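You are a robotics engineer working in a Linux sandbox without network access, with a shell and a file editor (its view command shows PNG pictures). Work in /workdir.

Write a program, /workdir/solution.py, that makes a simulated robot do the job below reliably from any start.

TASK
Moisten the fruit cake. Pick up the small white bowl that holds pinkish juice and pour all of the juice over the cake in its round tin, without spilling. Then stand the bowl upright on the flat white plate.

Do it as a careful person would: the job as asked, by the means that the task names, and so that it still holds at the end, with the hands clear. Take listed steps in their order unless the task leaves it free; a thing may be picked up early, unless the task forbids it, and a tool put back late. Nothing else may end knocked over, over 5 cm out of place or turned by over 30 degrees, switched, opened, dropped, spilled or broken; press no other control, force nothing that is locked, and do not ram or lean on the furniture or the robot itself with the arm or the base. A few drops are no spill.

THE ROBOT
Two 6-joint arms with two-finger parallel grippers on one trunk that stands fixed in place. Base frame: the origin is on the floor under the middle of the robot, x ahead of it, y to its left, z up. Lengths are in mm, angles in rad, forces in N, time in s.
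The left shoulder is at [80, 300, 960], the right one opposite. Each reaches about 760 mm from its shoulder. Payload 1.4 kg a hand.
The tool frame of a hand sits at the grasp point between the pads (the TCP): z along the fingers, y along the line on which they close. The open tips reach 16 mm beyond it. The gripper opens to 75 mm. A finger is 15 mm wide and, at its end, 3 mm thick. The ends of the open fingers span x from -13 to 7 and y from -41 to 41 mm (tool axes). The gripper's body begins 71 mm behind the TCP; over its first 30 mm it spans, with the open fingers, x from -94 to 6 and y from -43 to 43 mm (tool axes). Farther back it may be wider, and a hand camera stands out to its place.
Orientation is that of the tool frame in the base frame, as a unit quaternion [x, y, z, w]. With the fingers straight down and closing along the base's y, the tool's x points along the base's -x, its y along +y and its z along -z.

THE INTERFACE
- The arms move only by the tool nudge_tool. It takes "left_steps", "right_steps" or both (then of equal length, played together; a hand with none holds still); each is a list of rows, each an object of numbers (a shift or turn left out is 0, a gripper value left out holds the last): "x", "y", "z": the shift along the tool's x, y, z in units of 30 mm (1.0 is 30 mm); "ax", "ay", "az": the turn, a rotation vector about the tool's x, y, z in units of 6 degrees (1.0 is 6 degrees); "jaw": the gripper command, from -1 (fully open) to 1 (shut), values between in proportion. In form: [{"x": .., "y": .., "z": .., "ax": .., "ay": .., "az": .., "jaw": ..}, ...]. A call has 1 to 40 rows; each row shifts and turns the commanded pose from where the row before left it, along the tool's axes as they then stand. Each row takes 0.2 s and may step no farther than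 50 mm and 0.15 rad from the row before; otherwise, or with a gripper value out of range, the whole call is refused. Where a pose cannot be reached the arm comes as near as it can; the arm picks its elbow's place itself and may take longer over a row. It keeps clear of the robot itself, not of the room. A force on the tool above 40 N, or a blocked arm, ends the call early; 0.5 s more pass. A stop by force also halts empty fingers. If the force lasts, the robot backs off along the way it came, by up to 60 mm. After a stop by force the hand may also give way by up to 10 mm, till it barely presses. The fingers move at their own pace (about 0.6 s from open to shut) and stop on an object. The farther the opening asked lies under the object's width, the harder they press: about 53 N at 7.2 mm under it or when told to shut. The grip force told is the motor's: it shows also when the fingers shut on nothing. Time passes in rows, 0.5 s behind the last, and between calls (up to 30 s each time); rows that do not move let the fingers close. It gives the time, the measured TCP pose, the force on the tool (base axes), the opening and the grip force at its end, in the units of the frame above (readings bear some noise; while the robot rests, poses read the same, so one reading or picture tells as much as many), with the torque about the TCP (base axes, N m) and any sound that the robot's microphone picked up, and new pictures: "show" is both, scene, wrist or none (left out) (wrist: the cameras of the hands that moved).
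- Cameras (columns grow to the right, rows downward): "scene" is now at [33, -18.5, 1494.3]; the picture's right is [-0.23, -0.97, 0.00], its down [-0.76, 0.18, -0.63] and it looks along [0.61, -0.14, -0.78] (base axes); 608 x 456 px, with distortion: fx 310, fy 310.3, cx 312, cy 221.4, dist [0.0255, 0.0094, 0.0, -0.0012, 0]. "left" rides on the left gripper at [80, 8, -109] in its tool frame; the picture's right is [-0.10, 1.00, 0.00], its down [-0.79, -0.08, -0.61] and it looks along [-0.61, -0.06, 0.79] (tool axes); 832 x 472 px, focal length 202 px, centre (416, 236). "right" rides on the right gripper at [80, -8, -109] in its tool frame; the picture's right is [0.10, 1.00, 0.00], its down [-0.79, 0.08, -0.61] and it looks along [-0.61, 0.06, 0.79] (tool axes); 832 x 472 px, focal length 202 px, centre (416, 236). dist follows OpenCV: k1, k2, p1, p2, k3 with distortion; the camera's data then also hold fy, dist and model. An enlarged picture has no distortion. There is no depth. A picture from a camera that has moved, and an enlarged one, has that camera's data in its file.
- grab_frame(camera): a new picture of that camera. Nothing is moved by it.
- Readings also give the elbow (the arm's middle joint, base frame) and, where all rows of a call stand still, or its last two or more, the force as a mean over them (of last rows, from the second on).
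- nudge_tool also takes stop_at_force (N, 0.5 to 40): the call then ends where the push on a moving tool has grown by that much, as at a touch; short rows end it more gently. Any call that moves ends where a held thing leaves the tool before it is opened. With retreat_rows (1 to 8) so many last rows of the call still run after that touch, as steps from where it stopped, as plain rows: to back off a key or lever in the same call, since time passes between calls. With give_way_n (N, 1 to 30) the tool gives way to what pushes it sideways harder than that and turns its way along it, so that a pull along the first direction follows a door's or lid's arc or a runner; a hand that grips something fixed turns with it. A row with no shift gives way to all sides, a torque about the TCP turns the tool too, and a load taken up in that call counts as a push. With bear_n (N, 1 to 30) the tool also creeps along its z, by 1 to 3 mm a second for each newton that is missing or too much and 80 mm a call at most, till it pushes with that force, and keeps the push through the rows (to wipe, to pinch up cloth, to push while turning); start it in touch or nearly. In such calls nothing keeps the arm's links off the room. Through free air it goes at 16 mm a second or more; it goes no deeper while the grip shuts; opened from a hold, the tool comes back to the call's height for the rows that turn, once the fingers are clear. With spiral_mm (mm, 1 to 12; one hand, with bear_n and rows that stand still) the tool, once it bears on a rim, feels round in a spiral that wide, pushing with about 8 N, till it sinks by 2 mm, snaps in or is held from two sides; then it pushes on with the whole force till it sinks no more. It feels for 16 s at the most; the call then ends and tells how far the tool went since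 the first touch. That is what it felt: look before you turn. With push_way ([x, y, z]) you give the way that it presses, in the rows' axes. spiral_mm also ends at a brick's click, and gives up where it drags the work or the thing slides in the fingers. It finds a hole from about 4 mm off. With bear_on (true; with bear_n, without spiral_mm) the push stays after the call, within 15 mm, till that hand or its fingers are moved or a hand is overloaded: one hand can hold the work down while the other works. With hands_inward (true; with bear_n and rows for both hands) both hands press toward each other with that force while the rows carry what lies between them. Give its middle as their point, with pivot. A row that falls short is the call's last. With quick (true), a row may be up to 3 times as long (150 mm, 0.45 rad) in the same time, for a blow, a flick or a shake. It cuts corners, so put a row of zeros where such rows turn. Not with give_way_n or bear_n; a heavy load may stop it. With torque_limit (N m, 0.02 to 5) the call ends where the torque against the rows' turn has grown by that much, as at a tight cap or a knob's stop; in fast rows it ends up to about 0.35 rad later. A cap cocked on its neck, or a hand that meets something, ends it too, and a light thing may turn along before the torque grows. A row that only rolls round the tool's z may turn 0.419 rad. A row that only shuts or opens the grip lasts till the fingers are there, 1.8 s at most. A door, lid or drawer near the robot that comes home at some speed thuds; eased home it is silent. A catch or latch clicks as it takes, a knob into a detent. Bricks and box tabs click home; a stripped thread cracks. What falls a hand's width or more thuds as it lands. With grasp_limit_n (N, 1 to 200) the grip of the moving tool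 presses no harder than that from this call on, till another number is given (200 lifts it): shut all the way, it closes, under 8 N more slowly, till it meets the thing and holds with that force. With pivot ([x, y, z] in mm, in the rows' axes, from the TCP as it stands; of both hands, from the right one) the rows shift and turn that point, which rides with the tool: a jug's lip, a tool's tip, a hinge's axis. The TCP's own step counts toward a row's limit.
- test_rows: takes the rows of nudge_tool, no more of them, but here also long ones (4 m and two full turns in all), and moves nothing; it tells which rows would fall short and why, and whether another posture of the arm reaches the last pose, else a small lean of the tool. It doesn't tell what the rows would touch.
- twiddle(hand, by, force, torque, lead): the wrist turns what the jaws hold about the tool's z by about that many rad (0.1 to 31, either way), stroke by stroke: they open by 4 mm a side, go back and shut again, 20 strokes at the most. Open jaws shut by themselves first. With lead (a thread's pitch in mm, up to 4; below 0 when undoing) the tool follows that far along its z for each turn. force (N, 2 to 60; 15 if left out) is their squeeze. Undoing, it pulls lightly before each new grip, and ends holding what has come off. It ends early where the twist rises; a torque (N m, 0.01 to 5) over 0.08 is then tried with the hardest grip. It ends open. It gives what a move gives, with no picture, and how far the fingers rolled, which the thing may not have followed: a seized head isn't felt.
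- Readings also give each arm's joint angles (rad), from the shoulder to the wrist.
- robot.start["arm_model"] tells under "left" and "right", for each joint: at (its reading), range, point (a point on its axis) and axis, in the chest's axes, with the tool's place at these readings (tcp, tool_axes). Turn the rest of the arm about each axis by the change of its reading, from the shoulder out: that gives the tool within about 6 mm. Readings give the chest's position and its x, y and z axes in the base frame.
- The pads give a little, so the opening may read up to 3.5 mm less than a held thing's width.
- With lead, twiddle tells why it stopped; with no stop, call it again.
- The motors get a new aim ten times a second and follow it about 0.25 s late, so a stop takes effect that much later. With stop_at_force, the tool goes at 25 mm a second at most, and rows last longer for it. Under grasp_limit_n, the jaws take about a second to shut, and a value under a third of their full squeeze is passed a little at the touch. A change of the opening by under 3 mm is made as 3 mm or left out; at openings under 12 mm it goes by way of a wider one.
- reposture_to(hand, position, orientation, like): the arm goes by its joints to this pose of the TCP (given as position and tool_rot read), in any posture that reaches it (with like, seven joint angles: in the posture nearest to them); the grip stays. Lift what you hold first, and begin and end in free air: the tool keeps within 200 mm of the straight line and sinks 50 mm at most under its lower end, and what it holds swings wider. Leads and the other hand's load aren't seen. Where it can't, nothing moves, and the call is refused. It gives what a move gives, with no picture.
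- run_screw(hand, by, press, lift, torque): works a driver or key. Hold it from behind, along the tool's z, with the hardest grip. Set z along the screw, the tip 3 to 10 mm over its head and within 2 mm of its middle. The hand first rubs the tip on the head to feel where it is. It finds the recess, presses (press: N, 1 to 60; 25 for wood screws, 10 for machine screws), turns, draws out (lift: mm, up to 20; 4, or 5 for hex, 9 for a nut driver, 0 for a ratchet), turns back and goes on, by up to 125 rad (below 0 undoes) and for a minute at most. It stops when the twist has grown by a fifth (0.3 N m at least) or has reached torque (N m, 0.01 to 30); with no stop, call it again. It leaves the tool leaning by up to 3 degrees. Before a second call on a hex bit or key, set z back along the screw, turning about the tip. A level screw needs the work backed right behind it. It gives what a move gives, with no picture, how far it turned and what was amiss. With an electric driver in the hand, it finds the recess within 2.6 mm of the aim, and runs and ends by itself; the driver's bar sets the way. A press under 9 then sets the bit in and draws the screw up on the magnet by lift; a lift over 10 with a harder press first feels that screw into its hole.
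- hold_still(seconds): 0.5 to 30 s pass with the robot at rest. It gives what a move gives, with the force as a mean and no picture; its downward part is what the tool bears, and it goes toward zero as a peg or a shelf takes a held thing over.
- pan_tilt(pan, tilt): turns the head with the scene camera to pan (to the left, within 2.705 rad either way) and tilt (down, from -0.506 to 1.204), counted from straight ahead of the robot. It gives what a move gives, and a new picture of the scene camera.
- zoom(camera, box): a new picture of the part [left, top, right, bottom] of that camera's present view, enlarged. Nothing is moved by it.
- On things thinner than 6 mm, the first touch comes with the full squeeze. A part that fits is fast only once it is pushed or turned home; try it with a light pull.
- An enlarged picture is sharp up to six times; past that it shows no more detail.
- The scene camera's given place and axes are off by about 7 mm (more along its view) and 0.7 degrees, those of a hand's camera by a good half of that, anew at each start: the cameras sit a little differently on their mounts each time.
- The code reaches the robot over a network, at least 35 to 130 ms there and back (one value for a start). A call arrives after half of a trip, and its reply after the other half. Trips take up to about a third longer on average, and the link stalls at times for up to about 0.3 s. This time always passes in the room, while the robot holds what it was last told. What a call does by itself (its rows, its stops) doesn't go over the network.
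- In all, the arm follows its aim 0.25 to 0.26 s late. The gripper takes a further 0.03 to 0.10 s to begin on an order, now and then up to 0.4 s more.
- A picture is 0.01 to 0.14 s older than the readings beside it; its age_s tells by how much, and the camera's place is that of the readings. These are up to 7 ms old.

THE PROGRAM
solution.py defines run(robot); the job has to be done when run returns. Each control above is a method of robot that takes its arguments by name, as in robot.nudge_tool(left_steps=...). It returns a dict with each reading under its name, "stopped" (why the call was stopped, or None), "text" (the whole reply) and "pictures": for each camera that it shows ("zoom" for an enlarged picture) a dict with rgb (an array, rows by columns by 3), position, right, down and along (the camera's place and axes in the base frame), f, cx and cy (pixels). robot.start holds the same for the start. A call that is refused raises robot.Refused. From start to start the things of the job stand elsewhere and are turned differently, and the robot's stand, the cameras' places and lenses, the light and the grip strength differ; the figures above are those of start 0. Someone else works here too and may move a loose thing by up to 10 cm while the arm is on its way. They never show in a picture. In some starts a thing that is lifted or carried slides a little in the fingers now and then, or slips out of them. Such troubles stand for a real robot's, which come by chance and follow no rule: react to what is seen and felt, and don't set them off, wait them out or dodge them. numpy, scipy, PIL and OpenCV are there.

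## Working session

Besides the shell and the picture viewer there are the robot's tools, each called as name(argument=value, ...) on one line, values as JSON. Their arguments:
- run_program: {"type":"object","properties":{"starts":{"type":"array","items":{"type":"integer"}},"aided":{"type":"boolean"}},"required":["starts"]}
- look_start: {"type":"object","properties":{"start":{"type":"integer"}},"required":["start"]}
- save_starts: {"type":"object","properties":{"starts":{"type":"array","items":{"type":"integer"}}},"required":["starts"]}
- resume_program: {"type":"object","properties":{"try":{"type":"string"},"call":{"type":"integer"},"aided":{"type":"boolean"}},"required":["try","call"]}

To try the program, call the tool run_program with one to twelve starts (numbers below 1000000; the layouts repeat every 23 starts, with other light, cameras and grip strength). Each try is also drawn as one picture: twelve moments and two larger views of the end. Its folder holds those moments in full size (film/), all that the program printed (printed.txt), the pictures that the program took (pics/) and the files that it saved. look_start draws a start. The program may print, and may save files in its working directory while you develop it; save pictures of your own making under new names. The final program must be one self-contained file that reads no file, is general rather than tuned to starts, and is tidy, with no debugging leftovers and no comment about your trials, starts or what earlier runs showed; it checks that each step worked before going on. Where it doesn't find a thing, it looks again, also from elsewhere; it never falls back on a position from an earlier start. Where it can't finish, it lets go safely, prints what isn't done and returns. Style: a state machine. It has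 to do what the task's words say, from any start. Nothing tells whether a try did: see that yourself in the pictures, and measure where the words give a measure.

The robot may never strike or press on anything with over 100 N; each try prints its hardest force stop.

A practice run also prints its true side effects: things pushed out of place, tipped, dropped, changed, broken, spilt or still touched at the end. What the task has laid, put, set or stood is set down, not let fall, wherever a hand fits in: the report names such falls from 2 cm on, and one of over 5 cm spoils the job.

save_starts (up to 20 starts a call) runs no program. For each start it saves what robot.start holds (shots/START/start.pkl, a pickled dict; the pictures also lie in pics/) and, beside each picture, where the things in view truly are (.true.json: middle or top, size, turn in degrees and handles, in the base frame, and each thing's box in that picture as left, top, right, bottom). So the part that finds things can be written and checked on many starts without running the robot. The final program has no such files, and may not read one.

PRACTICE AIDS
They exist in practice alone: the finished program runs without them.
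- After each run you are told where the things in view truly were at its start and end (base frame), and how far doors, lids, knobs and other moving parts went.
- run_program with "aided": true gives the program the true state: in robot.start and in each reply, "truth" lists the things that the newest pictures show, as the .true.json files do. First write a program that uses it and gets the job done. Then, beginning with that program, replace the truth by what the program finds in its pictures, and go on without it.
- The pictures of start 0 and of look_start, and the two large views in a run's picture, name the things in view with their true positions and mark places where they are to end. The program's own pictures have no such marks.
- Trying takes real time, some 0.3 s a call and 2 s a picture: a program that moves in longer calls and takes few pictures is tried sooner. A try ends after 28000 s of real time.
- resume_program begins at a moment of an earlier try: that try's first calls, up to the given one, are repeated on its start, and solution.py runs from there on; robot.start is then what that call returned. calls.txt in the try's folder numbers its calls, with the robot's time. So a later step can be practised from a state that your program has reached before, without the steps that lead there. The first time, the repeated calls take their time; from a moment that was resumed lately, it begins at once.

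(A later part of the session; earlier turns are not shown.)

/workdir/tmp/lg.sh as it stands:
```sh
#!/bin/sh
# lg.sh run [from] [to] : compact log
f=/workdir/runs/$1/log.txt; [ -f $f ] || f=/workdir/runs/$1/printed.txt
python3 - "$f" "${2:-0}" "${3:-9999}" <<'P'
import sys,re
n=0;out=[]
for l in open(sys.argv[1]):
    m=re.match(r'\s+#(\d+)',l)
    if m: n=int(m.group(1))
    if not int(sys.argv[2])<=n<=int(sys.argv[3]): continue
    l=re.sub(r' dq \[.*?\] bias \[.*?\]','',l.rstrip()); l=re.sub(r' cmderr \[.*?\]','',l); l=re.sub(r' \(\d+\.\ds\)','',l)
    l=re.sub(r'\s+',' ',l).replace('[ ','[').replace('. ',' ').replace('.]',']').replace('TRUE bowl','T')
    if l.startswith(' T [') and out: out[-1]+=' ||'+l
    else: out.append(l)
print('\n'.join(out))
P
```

run_program(starts=[288,289,291,293,294,295,296,297,298,285,278,290], aided=true)

```text
start 288: the program ran to its end; ended at 127 s after 53 calls; force stops 0; side effects: none; picture: runs/027_start288/film.png
truly, at the start (base frame, mm): small bowl middle [662.0, 62.0, 925.0], turned -159.0 degrees; cake tin middle [598.0, -187.0, 937.0], turned -21.0 degrees; plate top [440.0, 134.0, 906.0], turned -8.0 degrees; side plate middle [440.0, 134.0, 910.0], turned -8.0 degrees; teaspoon middle [480.0, 499.0, 906.0], turned -90.0 degrees; fruit cake middle [598.0, -186.0, 930.0]; top drawer middle [582.0, 500.0, 779.0], slid to 0.0 (shut 0.0, open 475.0); right middle cupboard door middle [384.0, -249.0, 511.0], turned to 0.0 degrees (shut 0.0, open 108.0); second drawer middle [582.0, 500.0, 635.0], slid to 0.0 (shut 0.0, open 475.0); pastry brush middle [712.0, 205.0, 906.0], turned 4.0 degrees
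truly, at the end (base frame, mm): small bowl middle [439.0, 140.0, 931.0], turned -130.0 degrees; cake tin middle [598.0, -187.0, 937.0], turned -21.0 degrees; plate top [440.0, 134.0, 906.0], turned -8.0 degrees; teaspoon middle [480.0, 499.0, 906.0], turned -90.0 degrees
truly, parts that move: top drawer slides from 0 (shut) to 475 (open) mm: 0 at the start, 0 to 0 on the way, 0 at the end; right middle cupboard door turns from 0 (shut) to 108 (open) degrees: 0 at the start, 0 to 0 on the way, 0 at the end; second drawer slides from 0 (shut) to 475 (open) mm: 0 at the start, 0 to 0 on the way, 0 at the end; left middle cupboard door turns from 0 (shut) to 108 (open) degrees: 0 at the start, 0 to 0 on the way, 0 at the end
Done: the juice is on the cake and the bowl stands on the plate.

start 289: the program ran to its end; ended at 327 s after 147 calls; force stops 0; side effects: none; picture: runs/027_start289/film.png
truly, at the start (base frame, mm): small bowl middle [514.0, -5.0, 925.0], turned 172.0 degrees; cake tin middle [660.0, -225.0, 937.0], turned -84.0 degrees; plate top [454.0, 185.0, 906.0], turned 90.0 degrees; side plate middle [454.0, 185.0, 910.0], turned 90.0 degrees; teaspoon middle [480.0, 449.0, 906.0], turned -90.0 degrees; top drawer middle [582.0, 450.0, 779.0], slid to 0.0 (shut 0.0, open 475.0); fruit cake middle [661.0, -225.0, 930.0]; right middle cupboard door middle [384.0, -299.0, 511.0], turned to 0.0 degrees (shut 0.0, open 108.0); second drawer middle [582.0, 450.0, 635.0], slid to 0.0 (shut 0.0, open 475.0); pastry brush middle [712.0, 155.0, 906.0], turned 4.0 degrees
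truly, at the end (base frame, mm): small bowl middle [453.0, 186.0, 931.0], turned -145.0 degrees; cake tin middle [660.0, -225.0, 937.0], turned -84.0 degrees; plate top [454.0, 185.0, 906.0], turned 90.0 degrees; teaspoon middle [480.0, 449.0, 906.0], turned -90.0 degrees
truly, parts that move: top drawer slides from 0 (shut) to 475 (open) mm: 0 at the start, 0 to 0 on the way, 0 at the end; right middle cupboard door turns from 0 (shut) to 108 (open) degrees: 0 at the start, 0 to 0 on the way, 0 at the end; second drawer slides from 0 (shut) to 475 (open) mm: 0 at the start, 0 to 0 on the way, 0 at the end; left middle cupboard door turns from 0 (shut) to 108 (open) degrees: 0 at the start, 0 to 0 on the way, 0 at the end
Done: the juice is on the cake and the bowl stands on the plate.

start 291: the program ran to its end; ended at 257 s after 111 calls; force stops 0; side effects: none; picture: runs/027_start291/film.png
truly, at the start (base frame, mm): small bowl middle [682.0, 58.0, 925.0], turned 28.0 degrees; cake tin middle [629.0, -195.0, 937.0], turned 180.0 degrees; plate top [530.0, 282.0, 906.0], turned -3.0 degrees; side plate middle [530.0, 282.0, 910.0], turned -3.0 degrees; fruit cake middle [629.0, -196.0, 930.0]; teaspoon middle [580.0, 499.0, 906.0], turned -90.0 degrees; right middle cupboard door middle [484.0, -249.0, 511.0], turned to 0.0 degrees (shut 0.0, open 108.0); top drawer middle [682.0, 500.0, 779.0], slid to 0.0 (shut 0.0, open 475.0)
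truly, at the end (base frame, mm): small bowl middle [532.0, 283.0, 931.0], turned 60.0 degrees; cake tin middle [629.0, -195.0, 937.0], turned 180.0 degrees; plate top [530.0, 282.0, 906.0], turned -3.0 degrees; teaspoon middle [580.0, 499.0, 906.0], turned -90.0 degrees; side plate middle [530.0, 282.0, 910.0], turned -3.0 degrees
truly, parts that move: right middle cupboard door turns from 0 (shut) to 108 (open) degrees: 0 at the start, 0 to 0 on the way, 0 at the end; top drawer slides from 0 (shut) to 475 (open) mm: 0 at the start, 0 to 0 on the way, 0 at the end; left middle cupboard door turns from 0 (shut) to 108 (open) degrees: 0 at the start, 0 to 0 on the way, 0 at the end; second drawer slides from 0 (shut) to 475 (open) mm: 0 at the start, 0 to 0 on the way, 0 at the end
Done: the juice is on the cake and the bowl stands on the plate.

start 293: the program ran to its end; ended at 130 s after 53 calls; force stops 0; side effects: none; picture: runs/027_start293/film.png
truly, at the start (base frame, mm): small bowl middle [491.0, -1.0, 925.0], turned 3.0 degrees; cake tin middle [491.0, -262.0, 937.0], turned 12.0 degrees; plate top [405.0, 198.0, 906.0], turned 166.0 degrees; side plate middle [405.0, 198.0, 910.0], turned 166.0 degrees; teaspoon middle [430.0, 449.0, 906.0], turned -90.0 degrees; fruit cake middle [491.0, -261.0, 930.0]; top drawer middle [532.0, 450.0, 779.0], slid to 0.0 (shut 0.0, open 475.0); pastry brush middle [662.0, 155.0, 906.0], turned 4.0 degrees
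truly, at the end (base frame, mm): small bowl middle [399.0, 200.0, 931.0], turned 24.0 degrees; cake tin middle [491.0, -262.0, 937.0], turned 12.0 degrees; plate top [405.0, 198.0, 906.0], turned 166.0 degrees; teaspoon middle [430.0, 449.0, 906.0], turned -90.0 degrees
truly, parts that move: top drawer slides from 0 (shut) to 475 (open) mm: 0 at the start, 0 to 0 on the way, 0 at the end; left middle cupboard door turns from 0 (shut) to 108 (open) degrees: 0 at the start, 0 to 0 on the way, 0 at the end; second drawer slides from 0 (shut) to 475 (open) mm: 0 at the start, 0 to 0 on the way, 0 at the end
Done: the juice is on the cake and the bowl stands on the plate.

start 294: the program ran to its end; ended at 119 s after 49 calls; force stops 0; side effects: none; picture: runs/027_start294/film.png
truly, at the start (base frame, mm): small bowl middle [493.0, 9.0, 925.0], turned -95.0 degrees; cake tin middle [397.0, -273.0, 937.0], turned 87.0 degrees; plate top [396.0, 228.0, 906.0], turned 98.0 degrees; side plate middle [396.0, 228.0, 910.0], turned 98.0 degrees; teaspoon middle [430.0, 450.0, 906.0], turned -90.0 degrees; fruit cake middle [393.0, -274.0, 930.0]; top drawer middle [532.0, 450.0, 779.0], slid to 0.0 (shut 0.0, open 475.0); pastry brush middle [662.0, 155.0, 906.0], turned 4.0 degrees
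truly, at the end (base frame, mm): small bowl middle [391.0, 228.0, 931.0], turned -72.0 degrees; cake tin middle [397.0, -273.0, 937.0], turned 87.0 degrees; plate top [396.0, 228.0, 906.0], turned 98.0 degrees; teaspoon middle [430.0, 450.0, 906.0], turned -90.0 degrees; fruit cake middle [393.0, -274.0, 930.0]; side plate middle [396.0, 228.0, 910.0], turned 98.0 degrees; top drawer middle [532.0, 450.0, 779.0], slid to 0.0 (shut 0.0, open 475.0)
truly, parts that move: top drawer slides from 0 (shut) to 475 (open) mm: 0 at the start, 0 to 0 on the way, 0 at the end; left middle cupboard door turns from 0 (shut) to 108 (open) degrees: 0 at the start, 0 to 0 on the way, 0 at the end; second drawer slides from 0 (shut) to 475 (open) mm: 0 at the start, 0 to 0 on the way, 0 at the end
Done: the juice is on the cake and the bowl stands on the plate.

start 295: the program ran to its end; ended at 133 s after 55 calls; force stops 0; side effects: none; picture: runs/027_start295/film.png
truly, at the start (base frame, mm): small bowl middle [637.0, 58.0, 925.0], turned 6.0 degrees; cake tin middle [594.0, -201.0, 937.0], turned -118.0 degrees; plate top [398.0, 183.0, 906.0], turned 152.0 degrees; side plate middle [398.0, 183.0, 910.0], turned 152.0 degrees; teaspoon middle [430.0, 449.0, 906.0], turned -90.0 degrees; top drawer middle [532.0, 450.0, 779.0], slid to 0.0 (shut 0.0, open 475.0); pastry brush middle [662.0, 155.0, 906.0], turned 4.0 degrees; fruit cake middle [595.0, -201.0, 930.0]
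truly, at the end (base frame, mm): small bowl middle [400.0, 193.0, 931.0], turned 26.0 degrees; cake tin middle [594.0, -201.0, 937.0], turned -118.0 degrees; plate top [398.0, 183.0, 906.0], turned 152.0 degrees; teaspoon middle [430.0, 449.0, 906.0], turned -90.0 degrees
truly, parts that move: top drawer slides from 0 (shut) to 475 (open) mm: 0 at the start, 0 to 0 on the way, 0 at the end; second drawer slides from 0 (shut) to 475 (open) mm: 0 at the start, 0 to 0 on the way, 0 at the end
Done: the juice is on the cake and the bowl stands on the plate.

start 296: the program ran to its end; ended at 385 s after 170 calls; force stops 0; side effects: none; picture: runs/027_start296/film.png
truly, at the start (base frame, mm): small bowl middle [725.0, 22.0, 925.0], turned 85.0 degrees; cake tin middle [504.0, -197.0, 937.0], turned 84.0 degrees; plate top [486.0, 210.0, 906.0], turned -98.0 degrees; side plate middle [486.0, 210.0, 910.0], turned -98.0 degrees; teaspoon middle [530.0, 449.0, 906.0], turned -90.0 degrees; fruit cake middle [503.0, -197.0, 930.0]; top drawer middle [632.0, 450.0, 779.0], slid to 0.0 (shut 0.0, open 475.0); right middle cupboard door middle [434.0, -299.0, 511.0], turned to 0.0 degrees (shut 0.0, open 108.0); second drawer middle [632.0, 450.0, 635.0], slid to 0.0 (shut 0.0, open 475.0)
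truly, at the end (base frame, mm): small bowl middle [493.0, 208.0, 931.0], turned 137.0 degrees; cake tin middle [504.0, -197.0, 937.0], turned 84.0 degrees; plate top [486.0, 210.0, 906.0], turned -98.0 degrees; teaspoon middle [530.0, 449.0, 906.0], turned -90.0 degrees
truly, parts that move: top drawer slides from 0 (shut) to 475 (open) mm: 0 at the start, 0 to 0 on the way, 0 at the end; right middle cupboard door turns from 0 (shut) to 108 (open) degrees: 0 at the start, 0 to 0 on the way, 0 at the end; second drawer slides from 0 (shut) to 475 (open) mm: 0 at the start, 0 to 0 on the way, 0 at the end; left middle cupboard door turns from 0 (shut) to 108 (open) degrees: 0 at the start, 0 to 0 on the way, 0 at the end
Trouble in lift: stopped in row 4 (left hand): the held thing left the tool; the commanded pose is now the measured one
Done: the juice is on the cake and the bowl stands on the plate.

start 297: the program ran to its end; ended at 147 s after 64 calls; force stops 0; side effects: none; picture: runs/027_start297/film.png
truly, at the start (base frame, mm): small bowl middle [530.0, 20.0, 925.0], turned -90.0 degrees; cake tin middle [497.0, -186.0, 937.0], turned -82.0 degrees; plate top [450.0, 200.0, 906.0], turned -90.0 degrees; side plate middle [450.0, 200.0, 910.0], turned -90.0 degrees; teaspoon middle [430.0, 449.0, 906.0], turned -90.0 degrees; top drawer middle [532.0, 450.0, 779.0], slid to 0.0 (shut 0.0, open 475.0); fruit cake middle [498.0, -186.0, 930.0]; pastry brush middle [662.0, 155.0, 906.0], turned 4.0 degrees
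truly, at the end (base frame, mm): small bowl middle [446.0, 202.0, 931.0], turned -51.0 degrees; cake tin middle [497.0, -186.0, 937.0], turned -82.0 degrees; plate top [450.0, 200.0, 906.0], turned -90.0 degrees; teaspoon middle [430.0, 449.0, 906.0], turned -90.0 degrees
truly, parts that move: top drawer slides from 0 (shut) to 475 (open) mm: 0 at the start, 0 to 0 on the way, 0 at the end; second drawer slides from 0 (shut) to 475 (open) mm: 0 at the start, 0 to 0 on the way, 0 at the end
Done: the juice is on the cake and the bowl stands on the plate.

start 298: the program ran to its end; ended at 138 s after 59 calls; force stops 0; side effects: none; picture: runs/027_start298/film.png
truly, at the start (base frame, mm): small bowl middle [645.0, 17.0, 925.0], turned 43.0 degrees; cake tin middle [497.0, -258.0, 937.0], turned 86.0 degrees; plate top [427.0, 242.0, 906.0], turned -175.0 degrees; side plate middle [427.0, 242.0, 910.0], turned -175.0 degrees; teaspoon middle [430.0, 449.0, 906.0], turned -90.0 degrees; fruit cake middle [496.0, -258.0, 930.0]; top drawer middle [532.0, 450.0, 779.0], slid to 0.0 (shut 0.0, open 475.0); pastry brush middle [662.0, 155.0, 906.0], turned 4.0 degrees
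truly, at the end (base frame, mm): small bowl middle [428.0, 240.0, 931.0], turned 73.0 degrees; cake tin middle [497.0, -258.0, 937.0], turned 86.0 degrees; plate top [427.0, 242.0, 906.0], turned -175.0 degrees; teaspoon middle [430.0, 449.0, 906.0], turned -90.0 degrees; fruit cake middle [496.0, -258.0, 930.0]
truly, parts that move: top drawer slides from 0 (shut) to 475 (open) mm: 0 at the start, 0 to 0 on the way, 0 at the end; second drawer slides from 0 (shut) to 475 (open) mm: 0 at the start, 0 to 0 on the way, 0 at the end
Done: the juice is on the cake and the bowl stands on the plate.

start 285: the program ran to its end; ended at 129 s after 50 calls; force stops 0; side effects: none; picture: runs/027_start285/film.png
truly, at the start (base frame, mm): small bowl middle [668.0, 53.0, 925.0], turned -29.0 degrees; cake tin middle [620.0, -160.0, 937.0], turned 87.0 degrees; plate top [474.0, 284.0, 906.0], turned -75.0 degrees; side plate middle [474.0, 284.0, 910.0], turned -75.0 degrees; teaspoon middle [480.0, 499.0, 906.0], turned -90.0 degrees; fruit cake middle [619.0, -160.0, 930.0]; top drawer middle [582.0, 500.0, 779.0], slid to 0.0 (shut 0.0, open 475.0); right middle cupboard door middle [384.0, -249.0, 511.0], turned to 0.0 degrees (shut 0.0, open 108.0); second drawer middle [582.0, 500.0, 635.0], slid to 0.0 (shut 0.0, open 475.0); pastry brush middle [712.0, 205.0, 906.0], turned 4.0 degrees
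truly, at the end (base frame, mm): small bowl middle [474.0, 285.0, 931.0], turned 18.0 degrees; cake tin middle [620.0, -160.0, 937.0], turned 87.0 degrees; plate top [474.0, 284.0, 906.0], turned -75.0 degrees; teaspoon middle [480.0, 499.0, 906.0], turned -90.0 degrees; side plate middle [474.0, 284.0, 910.0], turned -75.0 degrees
truly, parts that move: top drawer slides from 0 (shut) to 475 (open) mm: 0 at the start, 0 to 0 on the way, 0 at the end; right middle cupboard door turns from 0 (shut) to 108 (open) degrees: 0 at the start, 0 to 0 on the way, 0 at the end; second drawer slides from 0 (shut) to 475 (open) mm: 0 at the start, 0 to 0 on the way, 0 at the end
Done: the juice is on the cake and the bowl stands on the plate.

start 278: the program ran to its end; ended at 191 s after 79 calls; force stops 0; side effects: none; picture: runs/027_start278/film.png
truly, at the start (base frame, mm): small bowl middle [659.0, 58.0, 925.0], turned -179.0 degrees; cake tin middle [447.0, -200.0, 937.0], turned -97.0 degrees; plate top [454.0, 231.0, 906.0], turned 111.0 degrees; side plate middle [454.0, 231.0, 910.0], turned 111.0 degrees; fruit cake middle [448.0, -200.0, 930.0]; teaspoon middle [480.0, 499.0, 906.0], turned -90.0 degrees; top drawer middle [582.0, 500.0, 779.0], slid to 0.0 (shut 0.0, open 475.0); right middle cupboard door middle [384.0, -249.0, 511.0], turned to 0.0 degrees (shut 0.0, open 108.0); pastry brush middle [712.0, 205.0, 906.0], turned 4.0 degrees; left middle cupboard door middle [384.0, 49.0, 511.0], turned to 0.0 degrees (shut 0.0, open 108.0); right cupboard drawer middle [582.0, -700.0, 779.0], slid to 0.0 (shut 0.0, open 475.0)
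truly, at the end (base frame, mm): small bowl middle [459.0, 229.0, 931.0], turned -178.0 degrees; cake tin middle [447.0, -200.0, 937.0], turned -97.0 degrees; plate top [454.0, 231.0, 906.0], turned 111.0 degrees; teaspoon middle [480.0, 499.0, 906.0], turned -90.0 degrees
truly, parts that move: top drawer slides from 0 (shut) to 475 (open) mm: 0 at the start, 0 to 0 on the way, 0 at the end; right middle cupboard door turns from 0 (shut) to 108 (open) degrees: 0 at the start, 0 to 0 on the way, 0 at the end; left middle cupboard door turns from 0 (shut) to 108 (open) degrees: 0 at the start, 0 to 0 on the way, 0 at the end; right cupboard drawer slides from 0 (shut) to 475 (open) mm: 0 at the start, 0 to 0 on the way, 0 at the end
Done: the juice is on the cake and the bowl stands on the plate.

start 290: the program ran to its end; ended at 132 s after 53 calls; force stops 0; side effects: none; picture: runs/027_start290/film.png
truly, at the start (base frame, mm): small bowl middle [747.0, 37.0, 925.0], turned -21.0 degrees; cake tin middle [587.0, -247.0, 937.0], turned -102.0 degrees; plate top [508.0, 228.0, 906.0], turned -176.0 degrees; side plate middle [508.0, 228.0, 910.0], turned -176.0 degrees; teaspoon middle [530.0, 449.0, 906.0], turned -90.0 degrees; fruit cake middle [588.0, -247.0, 930.0]; top drawer middle [632.0, 450.0, 779.0], slid to 0.0 (shut 0.0, open 475.0); right middle cupboard door middle [434.0, -299.0, 511.0], turned to 0.0 degrees (shut 0.0, open 108.0); second drawer middle [632.0, 450.0, 635.0], slid to 0.0 (shut 0.0, open 475.0)
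truly, at the end (base frame, mm): small bowl middle [509.0, 232.0, 931.0], turned -15.0 degrees; cake tin middle [587.0, -247.0, 937.0], turned -102.0 degrees; plate top [508.0, 228.0, 906.0], turned -176.0 degrees; teaspoon middle [530.0, 449.0, 906.0], turned -90.0 degrees
truly, parts that move: top drawer slides from 0 (shut) to 475 (open) mm: 0 at the start, 0 to 0 on the way, 0 at the end; right middle cupboard door turns from 0 (shut) to 108 (open) degrees: 0 at the start, 0 to 0 on the way, 0 at the end; second drawer slides from 0 (shut) to 475 (open) mm: 0 at the start, 0 to 0 on the way, 0 at the end
Done: the juice is on the cake and the bowl stands on the plate.
```

```bash
cd /workdir && python3 tmp/slides.py 027 | cut -c1-470; grep -h "TRUE MOVED" runs/027*/log.txt | head; sh tmp/lg.sh 027_start296 9 60 | cut -c1-200 | grep -v " 2r "
```

```text
027_start278 L 2 | right finger -1 lean 57 tip 0 yaw 155 pours  > left finger 1 lean 46 tip 0 yaw 215 pours Fa | w [6.6, 5.9, 5.6, 5.3, 5.0] | err (array([ 7., -5.,  4.]), '3') off [ 5. -2.] troubles 0
027_start285 L 9 | right finger -1 lean 57 tip 0 yaw 135 pours  | w [6.8] | err (array([-3., 12., -0.]), '2') off [0. 1.] troubles 0
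027_start288 L 12 | right finger 1 lean 54 tip 0 yaw 265 pours T | w [5.7, 5.9, 5.7, 5.5, 5.7] | err (array([-2.,  5., -5.]), '2') off [-1.  6.] troubles 0
027_start289 L 13 | right finger 1 lean 50 tip 0 yaw 275 pours T > right finger -1 lean 54 tip 0 yaw 145 pours  > right finger -1 lean 54 tip 0 yaw 145 pours  > right finger -1 lean 46 tip 0 yaw 150 pours  | w [5.2, 4.2, 3.8, 6.3, 2.8, 2.4, 7.7, 7.3, 4.9, 4.5, 5.2] | err (array([ 9.,  8., -1.]), '1') off [-1.  1.] troubles 0
027_start290 L 14 | right finger -1 lean 57 tip 24 yaw 165 pours | w [5.6, 5.4, 5.6, 5.4] | err (array([26.,  7., -1.]), '2') off [1. 4.] troubles 0
027_start291 L 15 | left finger 1 lean 50 tip 0 yaw 220 pours Fa > right finger -1 lean 54 tip 0 yaw 145 pours  > left finger 1 lean 46 tip 0 yaw 215 pours Fa | w [5.8, 6.1, 5.8, 5.6, 4.9, 4.7, 5.6] | err (array([ 1., -2.,  3.]), '1') off [2. 1.] troubles 0
027_start293 L 17 | right finger -1 lean 50 tip 0 yaw 150 pours  | w [5.8] | err (array([-1., -3., -0.]), '2') off [-6.  2.] troubles 0
027_start294 L 18 | right finger -1 lean 46 tip 0 yaw 155 pours  | w [5.8] | err (array([  3., -12.,  -2.]), '2') off [-5.  0.] troubles 0
027_start295 L 19 | right finger -1 lean 50 tip 0 yaw 145 pours  | w [6.2, 5.4, 5.0] | err (array([1., 5., 5.]), '8') off [ 2. 10.] troubles 0
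027_start296 L 20 | left finger 1 lean 57 tip 7 yaw 205 pours Tr > left finger 1 lean 57 tip 16 yaw 205 pours T > right finger -1 lean 54 tip 0 yaw 130 pours  > right finger -1 lean 54 tip 0 yaw 135 pours  > left finger 1 lean 46 tip 0 yaw 220 pours Fa | w [7.3, 0.0, 6.0, 4.7, 4.4, 6.8, 6.5, 5.7, 5.2, 4.9, 4.7] | err (array([ 1., -6.,  5.]), '4') off [ 7. -2.] troubles 1
027_start297 L 21 | right finger -1 lean 50 tip 0 yaw 135 pours  | w [5.9] | err (array([ 9., -1., -0.]), '2') off [-4.  2.] troubles 0
027_start298 L 22 | right finger -1 lean 50 tip 0 yaw 140 pours  | w [5.4, 5.0] | err (array([11., -8.,  2.]), '4') off [ 1. -2.] troubles 0
 #9 l 21r t=24.1 at [586.9 60.3 1044.6] spare 16 w 43.9 F 15
 #10 l 1r t=24.8 at [587 60.4 1044.7] spare 16 w 43.9 F 9
 seek_ring: R52 [718.8 26.5 943.4] off [-8.9 1 -4.1] tilt [2.9 1.4] sup 1.00
 twist [2.4 -2 0 ] [0 0 -1.8] middle [723.7 28.9 947.5]
 best_plan: left finger 1 lean 57 tip 7 yaw 210 pours True cost 3.12
== aim
 #11 l 13r t=29.1 at [657.9 24.8 1023.4] spare 27 w 43.9 F 3
 #12 l 4r t=30.5 at [658.7 24.8 1016.2] spare 29 w 43.9 F 5
 #13 l 1r t=31.2 at [658.7 24.8 1016.2] spare 29 w 43.9 F 3
 seek_ring: R52 [730.8 22.7 943.8] off [3.1 -2.8 -3.7] tilt [0.7 0.3] sup 1.00
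 twist [3 -2.6 0 ] [4 -3.3 1 ] middle [731.7 23 947.5]
 best_plan: left finger 1 lean 57 tip 7 yaw 205 pours True cost 3.76
== take
 #14 l 14r t=35.2 at [681.9 7.3 930.2] spare 19 w 43.9 F 11
 #16 l 6r t=40.3 at [684.2 4.5 931.8] spare 18 w 7.3 F 3 || T [724 24 927] tilt 7
 #17 l 6r t=42.1 at [684.2 4.4 931.7] spare 18 w 7.3 F 3
== lift
 #18 l 16r t=45.8 at [675.8 8.7 958.3] spare 20 w 7.3 F 5 || T [715 27 952] tilt 7 | est [718.6 28.9 953.4] tilt 7
 #20 reposture_to (array([675.9, 8.8, 1023.2]), array([675 , 10.2, 1003.2]), None) t=48.0 || T [755 40 925] tilt 0 | est [714.7 30.1 990.8] tilt 8
 #20 l 8r t=48.0 at [675 9.4 1004.2] spare 18 w 0.0 F 4 || T [755 40 925] tilt 0 | est [718.1 29.3 1001.3] tilt 10
Trouble in lift: stopped in row 4 (left hand): the held thing left the tool; the commanded pose is now the measured one
== recover
== let_go
 #21 l 6r t=50.1 at [675.5 8.5 1007.1] spare 18 w 44.5 F 4
 #22 l 13r t=53.3 at [663.6 21 1094.6] spare 5 w 44.5 F 3
== survey
 #23 l 23r t=58.4 at [270 561.7 1164.4] spare 185 w 74.9 F 2
 #24 pan_tilt {'pan': 0.0, 'tilt': 0.85} t=59.5
 seek_ring: R118 [513.6 -193.4 966.4] off [-10.4 6.6 -8.6] tilt [-0.9 0.3] sup 1.00
 find_plate: [487.3 213.3 920 ]
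 #25 zoom {'camera': 'scene', 'box': [260, 142, 345, 206]} t=None
 seek_ring: R52 [762.5 43.3 944.1] off [48.2 14.6 -9.4] tilt [0.4 0.4] sup 1.00
 juice_share: 0.241 wall 1.00
== approach
 best_plan: left finger 1 lean 57 tip 16 yaw 205 pours True cost 6.04
 #26 l 21r t=66.8 at [618.7 63 1043 ] spare 28 w 43.9 F 15
 #27 l 1r t=67.6 at [619 63 1043.2] spare 27 w 43.9 F 8
 seek_ring: R52 [758.1 43.5 949.3] off [0 0.5 1.8] tilt [-1.1 0.3] sup 1.00
 twist [2.8 -1.5 0 ] [0 -0.8 1.9] middle [756.3 44.1 947.5]
 best_plan: left finger 1 lean 57 tip 12 yaw 205 pours True cost 5.18
== aim
 #28 l 12r t=71.7 at [684.3 49.1 1018.6] spare 21 w 43.9 F 6
 #29 l 1r t=72.4 at [684.3 49.1 1018.6] spare 21 w 43.9 F 6
 seek_ring: R52 [758.2 42.5 946.5] off [0.1 -0.6 -1 ] tilt [1.3 -0.4] sup 1.00
 twist [3 -2.8 0 ] [1.8 -1.9 1.2] middle [759.9 42 947.5]
 best_plan: left finger 1 lean 57 tip 16 yaw 205 pours True cost 6.21
== take
 #30 l 13r t=76.2 at [711.4 22.8 937.7] spare 16 w 43.9 F 16
 #32 l 6r t=81.3 at [711.5 21.6 928.1] spare 16 w 6.0 F 8 || T [755 40 930] tilt 18
 #33 l 6r t=83.1 at [711.5 21.6 928.1] spare 16 w 6.0 F 8
== lift
 #34 l 16r t=86.8 at [704.1 27.3 955.9] spare 18 w 6.0 F 8 || T [746 43 956] tilt 17 | est [746.9 47.8 958.2] tilt 15
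 #35 l 8r t=89.0 at [679.2 39.6 1029.4] spare 17 w 4.7 F 3 || T [724 54 1028] tilt 17 | est [722 60.1 1031.5] tilt 15
== carry_to_counter
== set_down
 #36 l 16r t=92.8 at [538.8 -13.5 1053.7] spare 59 w 4.7 F 8 || T [568 22 1040] tilt 4 | est [567.4 26.5 1036.4] tilt 1
 #37 l 8r t=95.0 at [538.2 -13.5 1004.3] spare 86 w 4.7 F 4 || T [567 23 991] tilt 4 | est [566.9 26.5 987 ] tilt 1
 #38 l 6r t=96.8 at [537.2 -12 995 ] spare 92 w 4.7 F 2 || T [566 24 982] tilt 4 | est [565.8 28.1 977.8] tilt 1
 #39 l 7r t=98.7 at [537.3 -11.7 972.1] spare 104 w 4.7 F 1 || T [566 23 959] tilt 4 | est [566 28.3 954.8] tilt 2
 #40 l 4r t=100.0 at [537.3 -11.3 963 ] spare 105 w 4.7 F 2 || T [566 24 950] tilt 4 | est [565.7 29 945.9] tilt 1
 #41 l 4r t=101.4 at [537.3 -10.1 953.8] spare 108 w 4.7 F 3 || T [565 25 941] tilt 4 | est [565.6 30.2 936.6] tilt 0
== let_go
 #48 l 6r t=109.1 at [541.7 -14.7 941.1] spare 114 w 43.7 F 2 || T [570 23 925] tilt 0
 #49 l 12r t=112.0 at [528 -9.8 1007.8] spare 103 w 43.7 F 2
== survey
 #50 l 7r t=114.0 at [508.2 4.2 1051 ] spare 97 w 43.7 F 4
 #51 l 21r t=118.8 at [268.5 561 1165.2] spare 187 w 74.9 F 4
 #52 pan_tilt {'pan': 0.0, 'tilt': 0.85} t=119.8
 seek_ring: R118 [513.5 -193.4 966.5] off [-10.5 6.6 -8.5] tilt [-0.9 0.3] sup 1.00
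 find_plate: [487.2 213.2 920 ]
 #53 zoom {'camera': 'scene', 'box': [254, 171, 350, 243]} t=None
 seek_ring: R52 [577.4 27.1 942.4] off [9.6 -0.1 -11.1] tilt [0.2 0.3] sup 0.99
 juice_share: 0.316 wall 1.00
== approach
 best_plan: right finger -1 lean 50 tip 0 yaw 130 pours True cost 0.64
 #54 r 22r t=128.9 at [465.1 38.6 1047.1] spare 26 w 43.9 F 13
 #55 r 1r t=129.7 at [464.2 39.4 1046.5] spare 26 w 43.9 F 7
 seek_ring: R52 [564.6 37.2 957 ] off [-7.8 10.3 9.5] tilt [-0.8 -5.8] sup 0.83
 twist [-4 4.4 0 ] [0 0 -8.8] middle [563.4 28 947.5]
 best_plan: right finger -1 lean 54 tip 0 yaw 130 pours True cost 0.64
== aim
 #56 r 17r t=135.7 at [504.2 52.1 1027.3] spare 92 w 43.9 F 3
 #57 r 6r t=137.4 at [507.8 49.5 1015 ] spare 95 w 43.9 F 3
 #58 r 1r t=138.2 at [507.9 49.5 1014.9] spare 95 w 43.9 F 2
 seek_ring: R52 [573.1 27.5 949.8] off [0.7 0.6 2.3] tilt [1.1 -1.1] sup 0.99
 twist [-5.5 4.1 0 ] [9 -1.2 -12.9] middle [574.4 26.4 947.5]
 best_plan: right finger -1 lean 54 tip 0 yaw 130 pours True cost 0.62
== take
 #59 r 12r t=142.1 at [537.3 62.5 929.7] spare 98 w 43.9 F 3
 #60 r 4r t=143.5 at [542.1 63 934.1] spare 96 w 43.9 F 6
```

```bash
cd /workdir && cat build.sh && ./build.sh && wc -l solution.py && grep -n -i -E "truth|debug|open\(|imwrite|pickle|\.save|DEV|trial|start [0-9]" solution.py; ls src
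```

```text
#!/bin/sh
# build.sh [dev]
cd /workdir
cat src/[a-f]_*.py > solution.py
if [ "$1" = dev ]; then cat tmp/dev.py >> solution.py; fi
if [ -n "$2" ]; then cat "$2" >> solution.py; fi
python3 -c "import ast;ast.parse(open('solution.py').read())" && wc -l solution.py
1366 solution.py
1366 solution.py
324:        def misfit(trial):
325:            across = ((outline(trial)[0] - found) * normals).sum(-1) / max(0.6, reach / 5.0)
327:                         (trial - start) / spread]
a_head.py
b_geom.py
c_see.py
d_arm.py
e_plan.py
f_job.py
```

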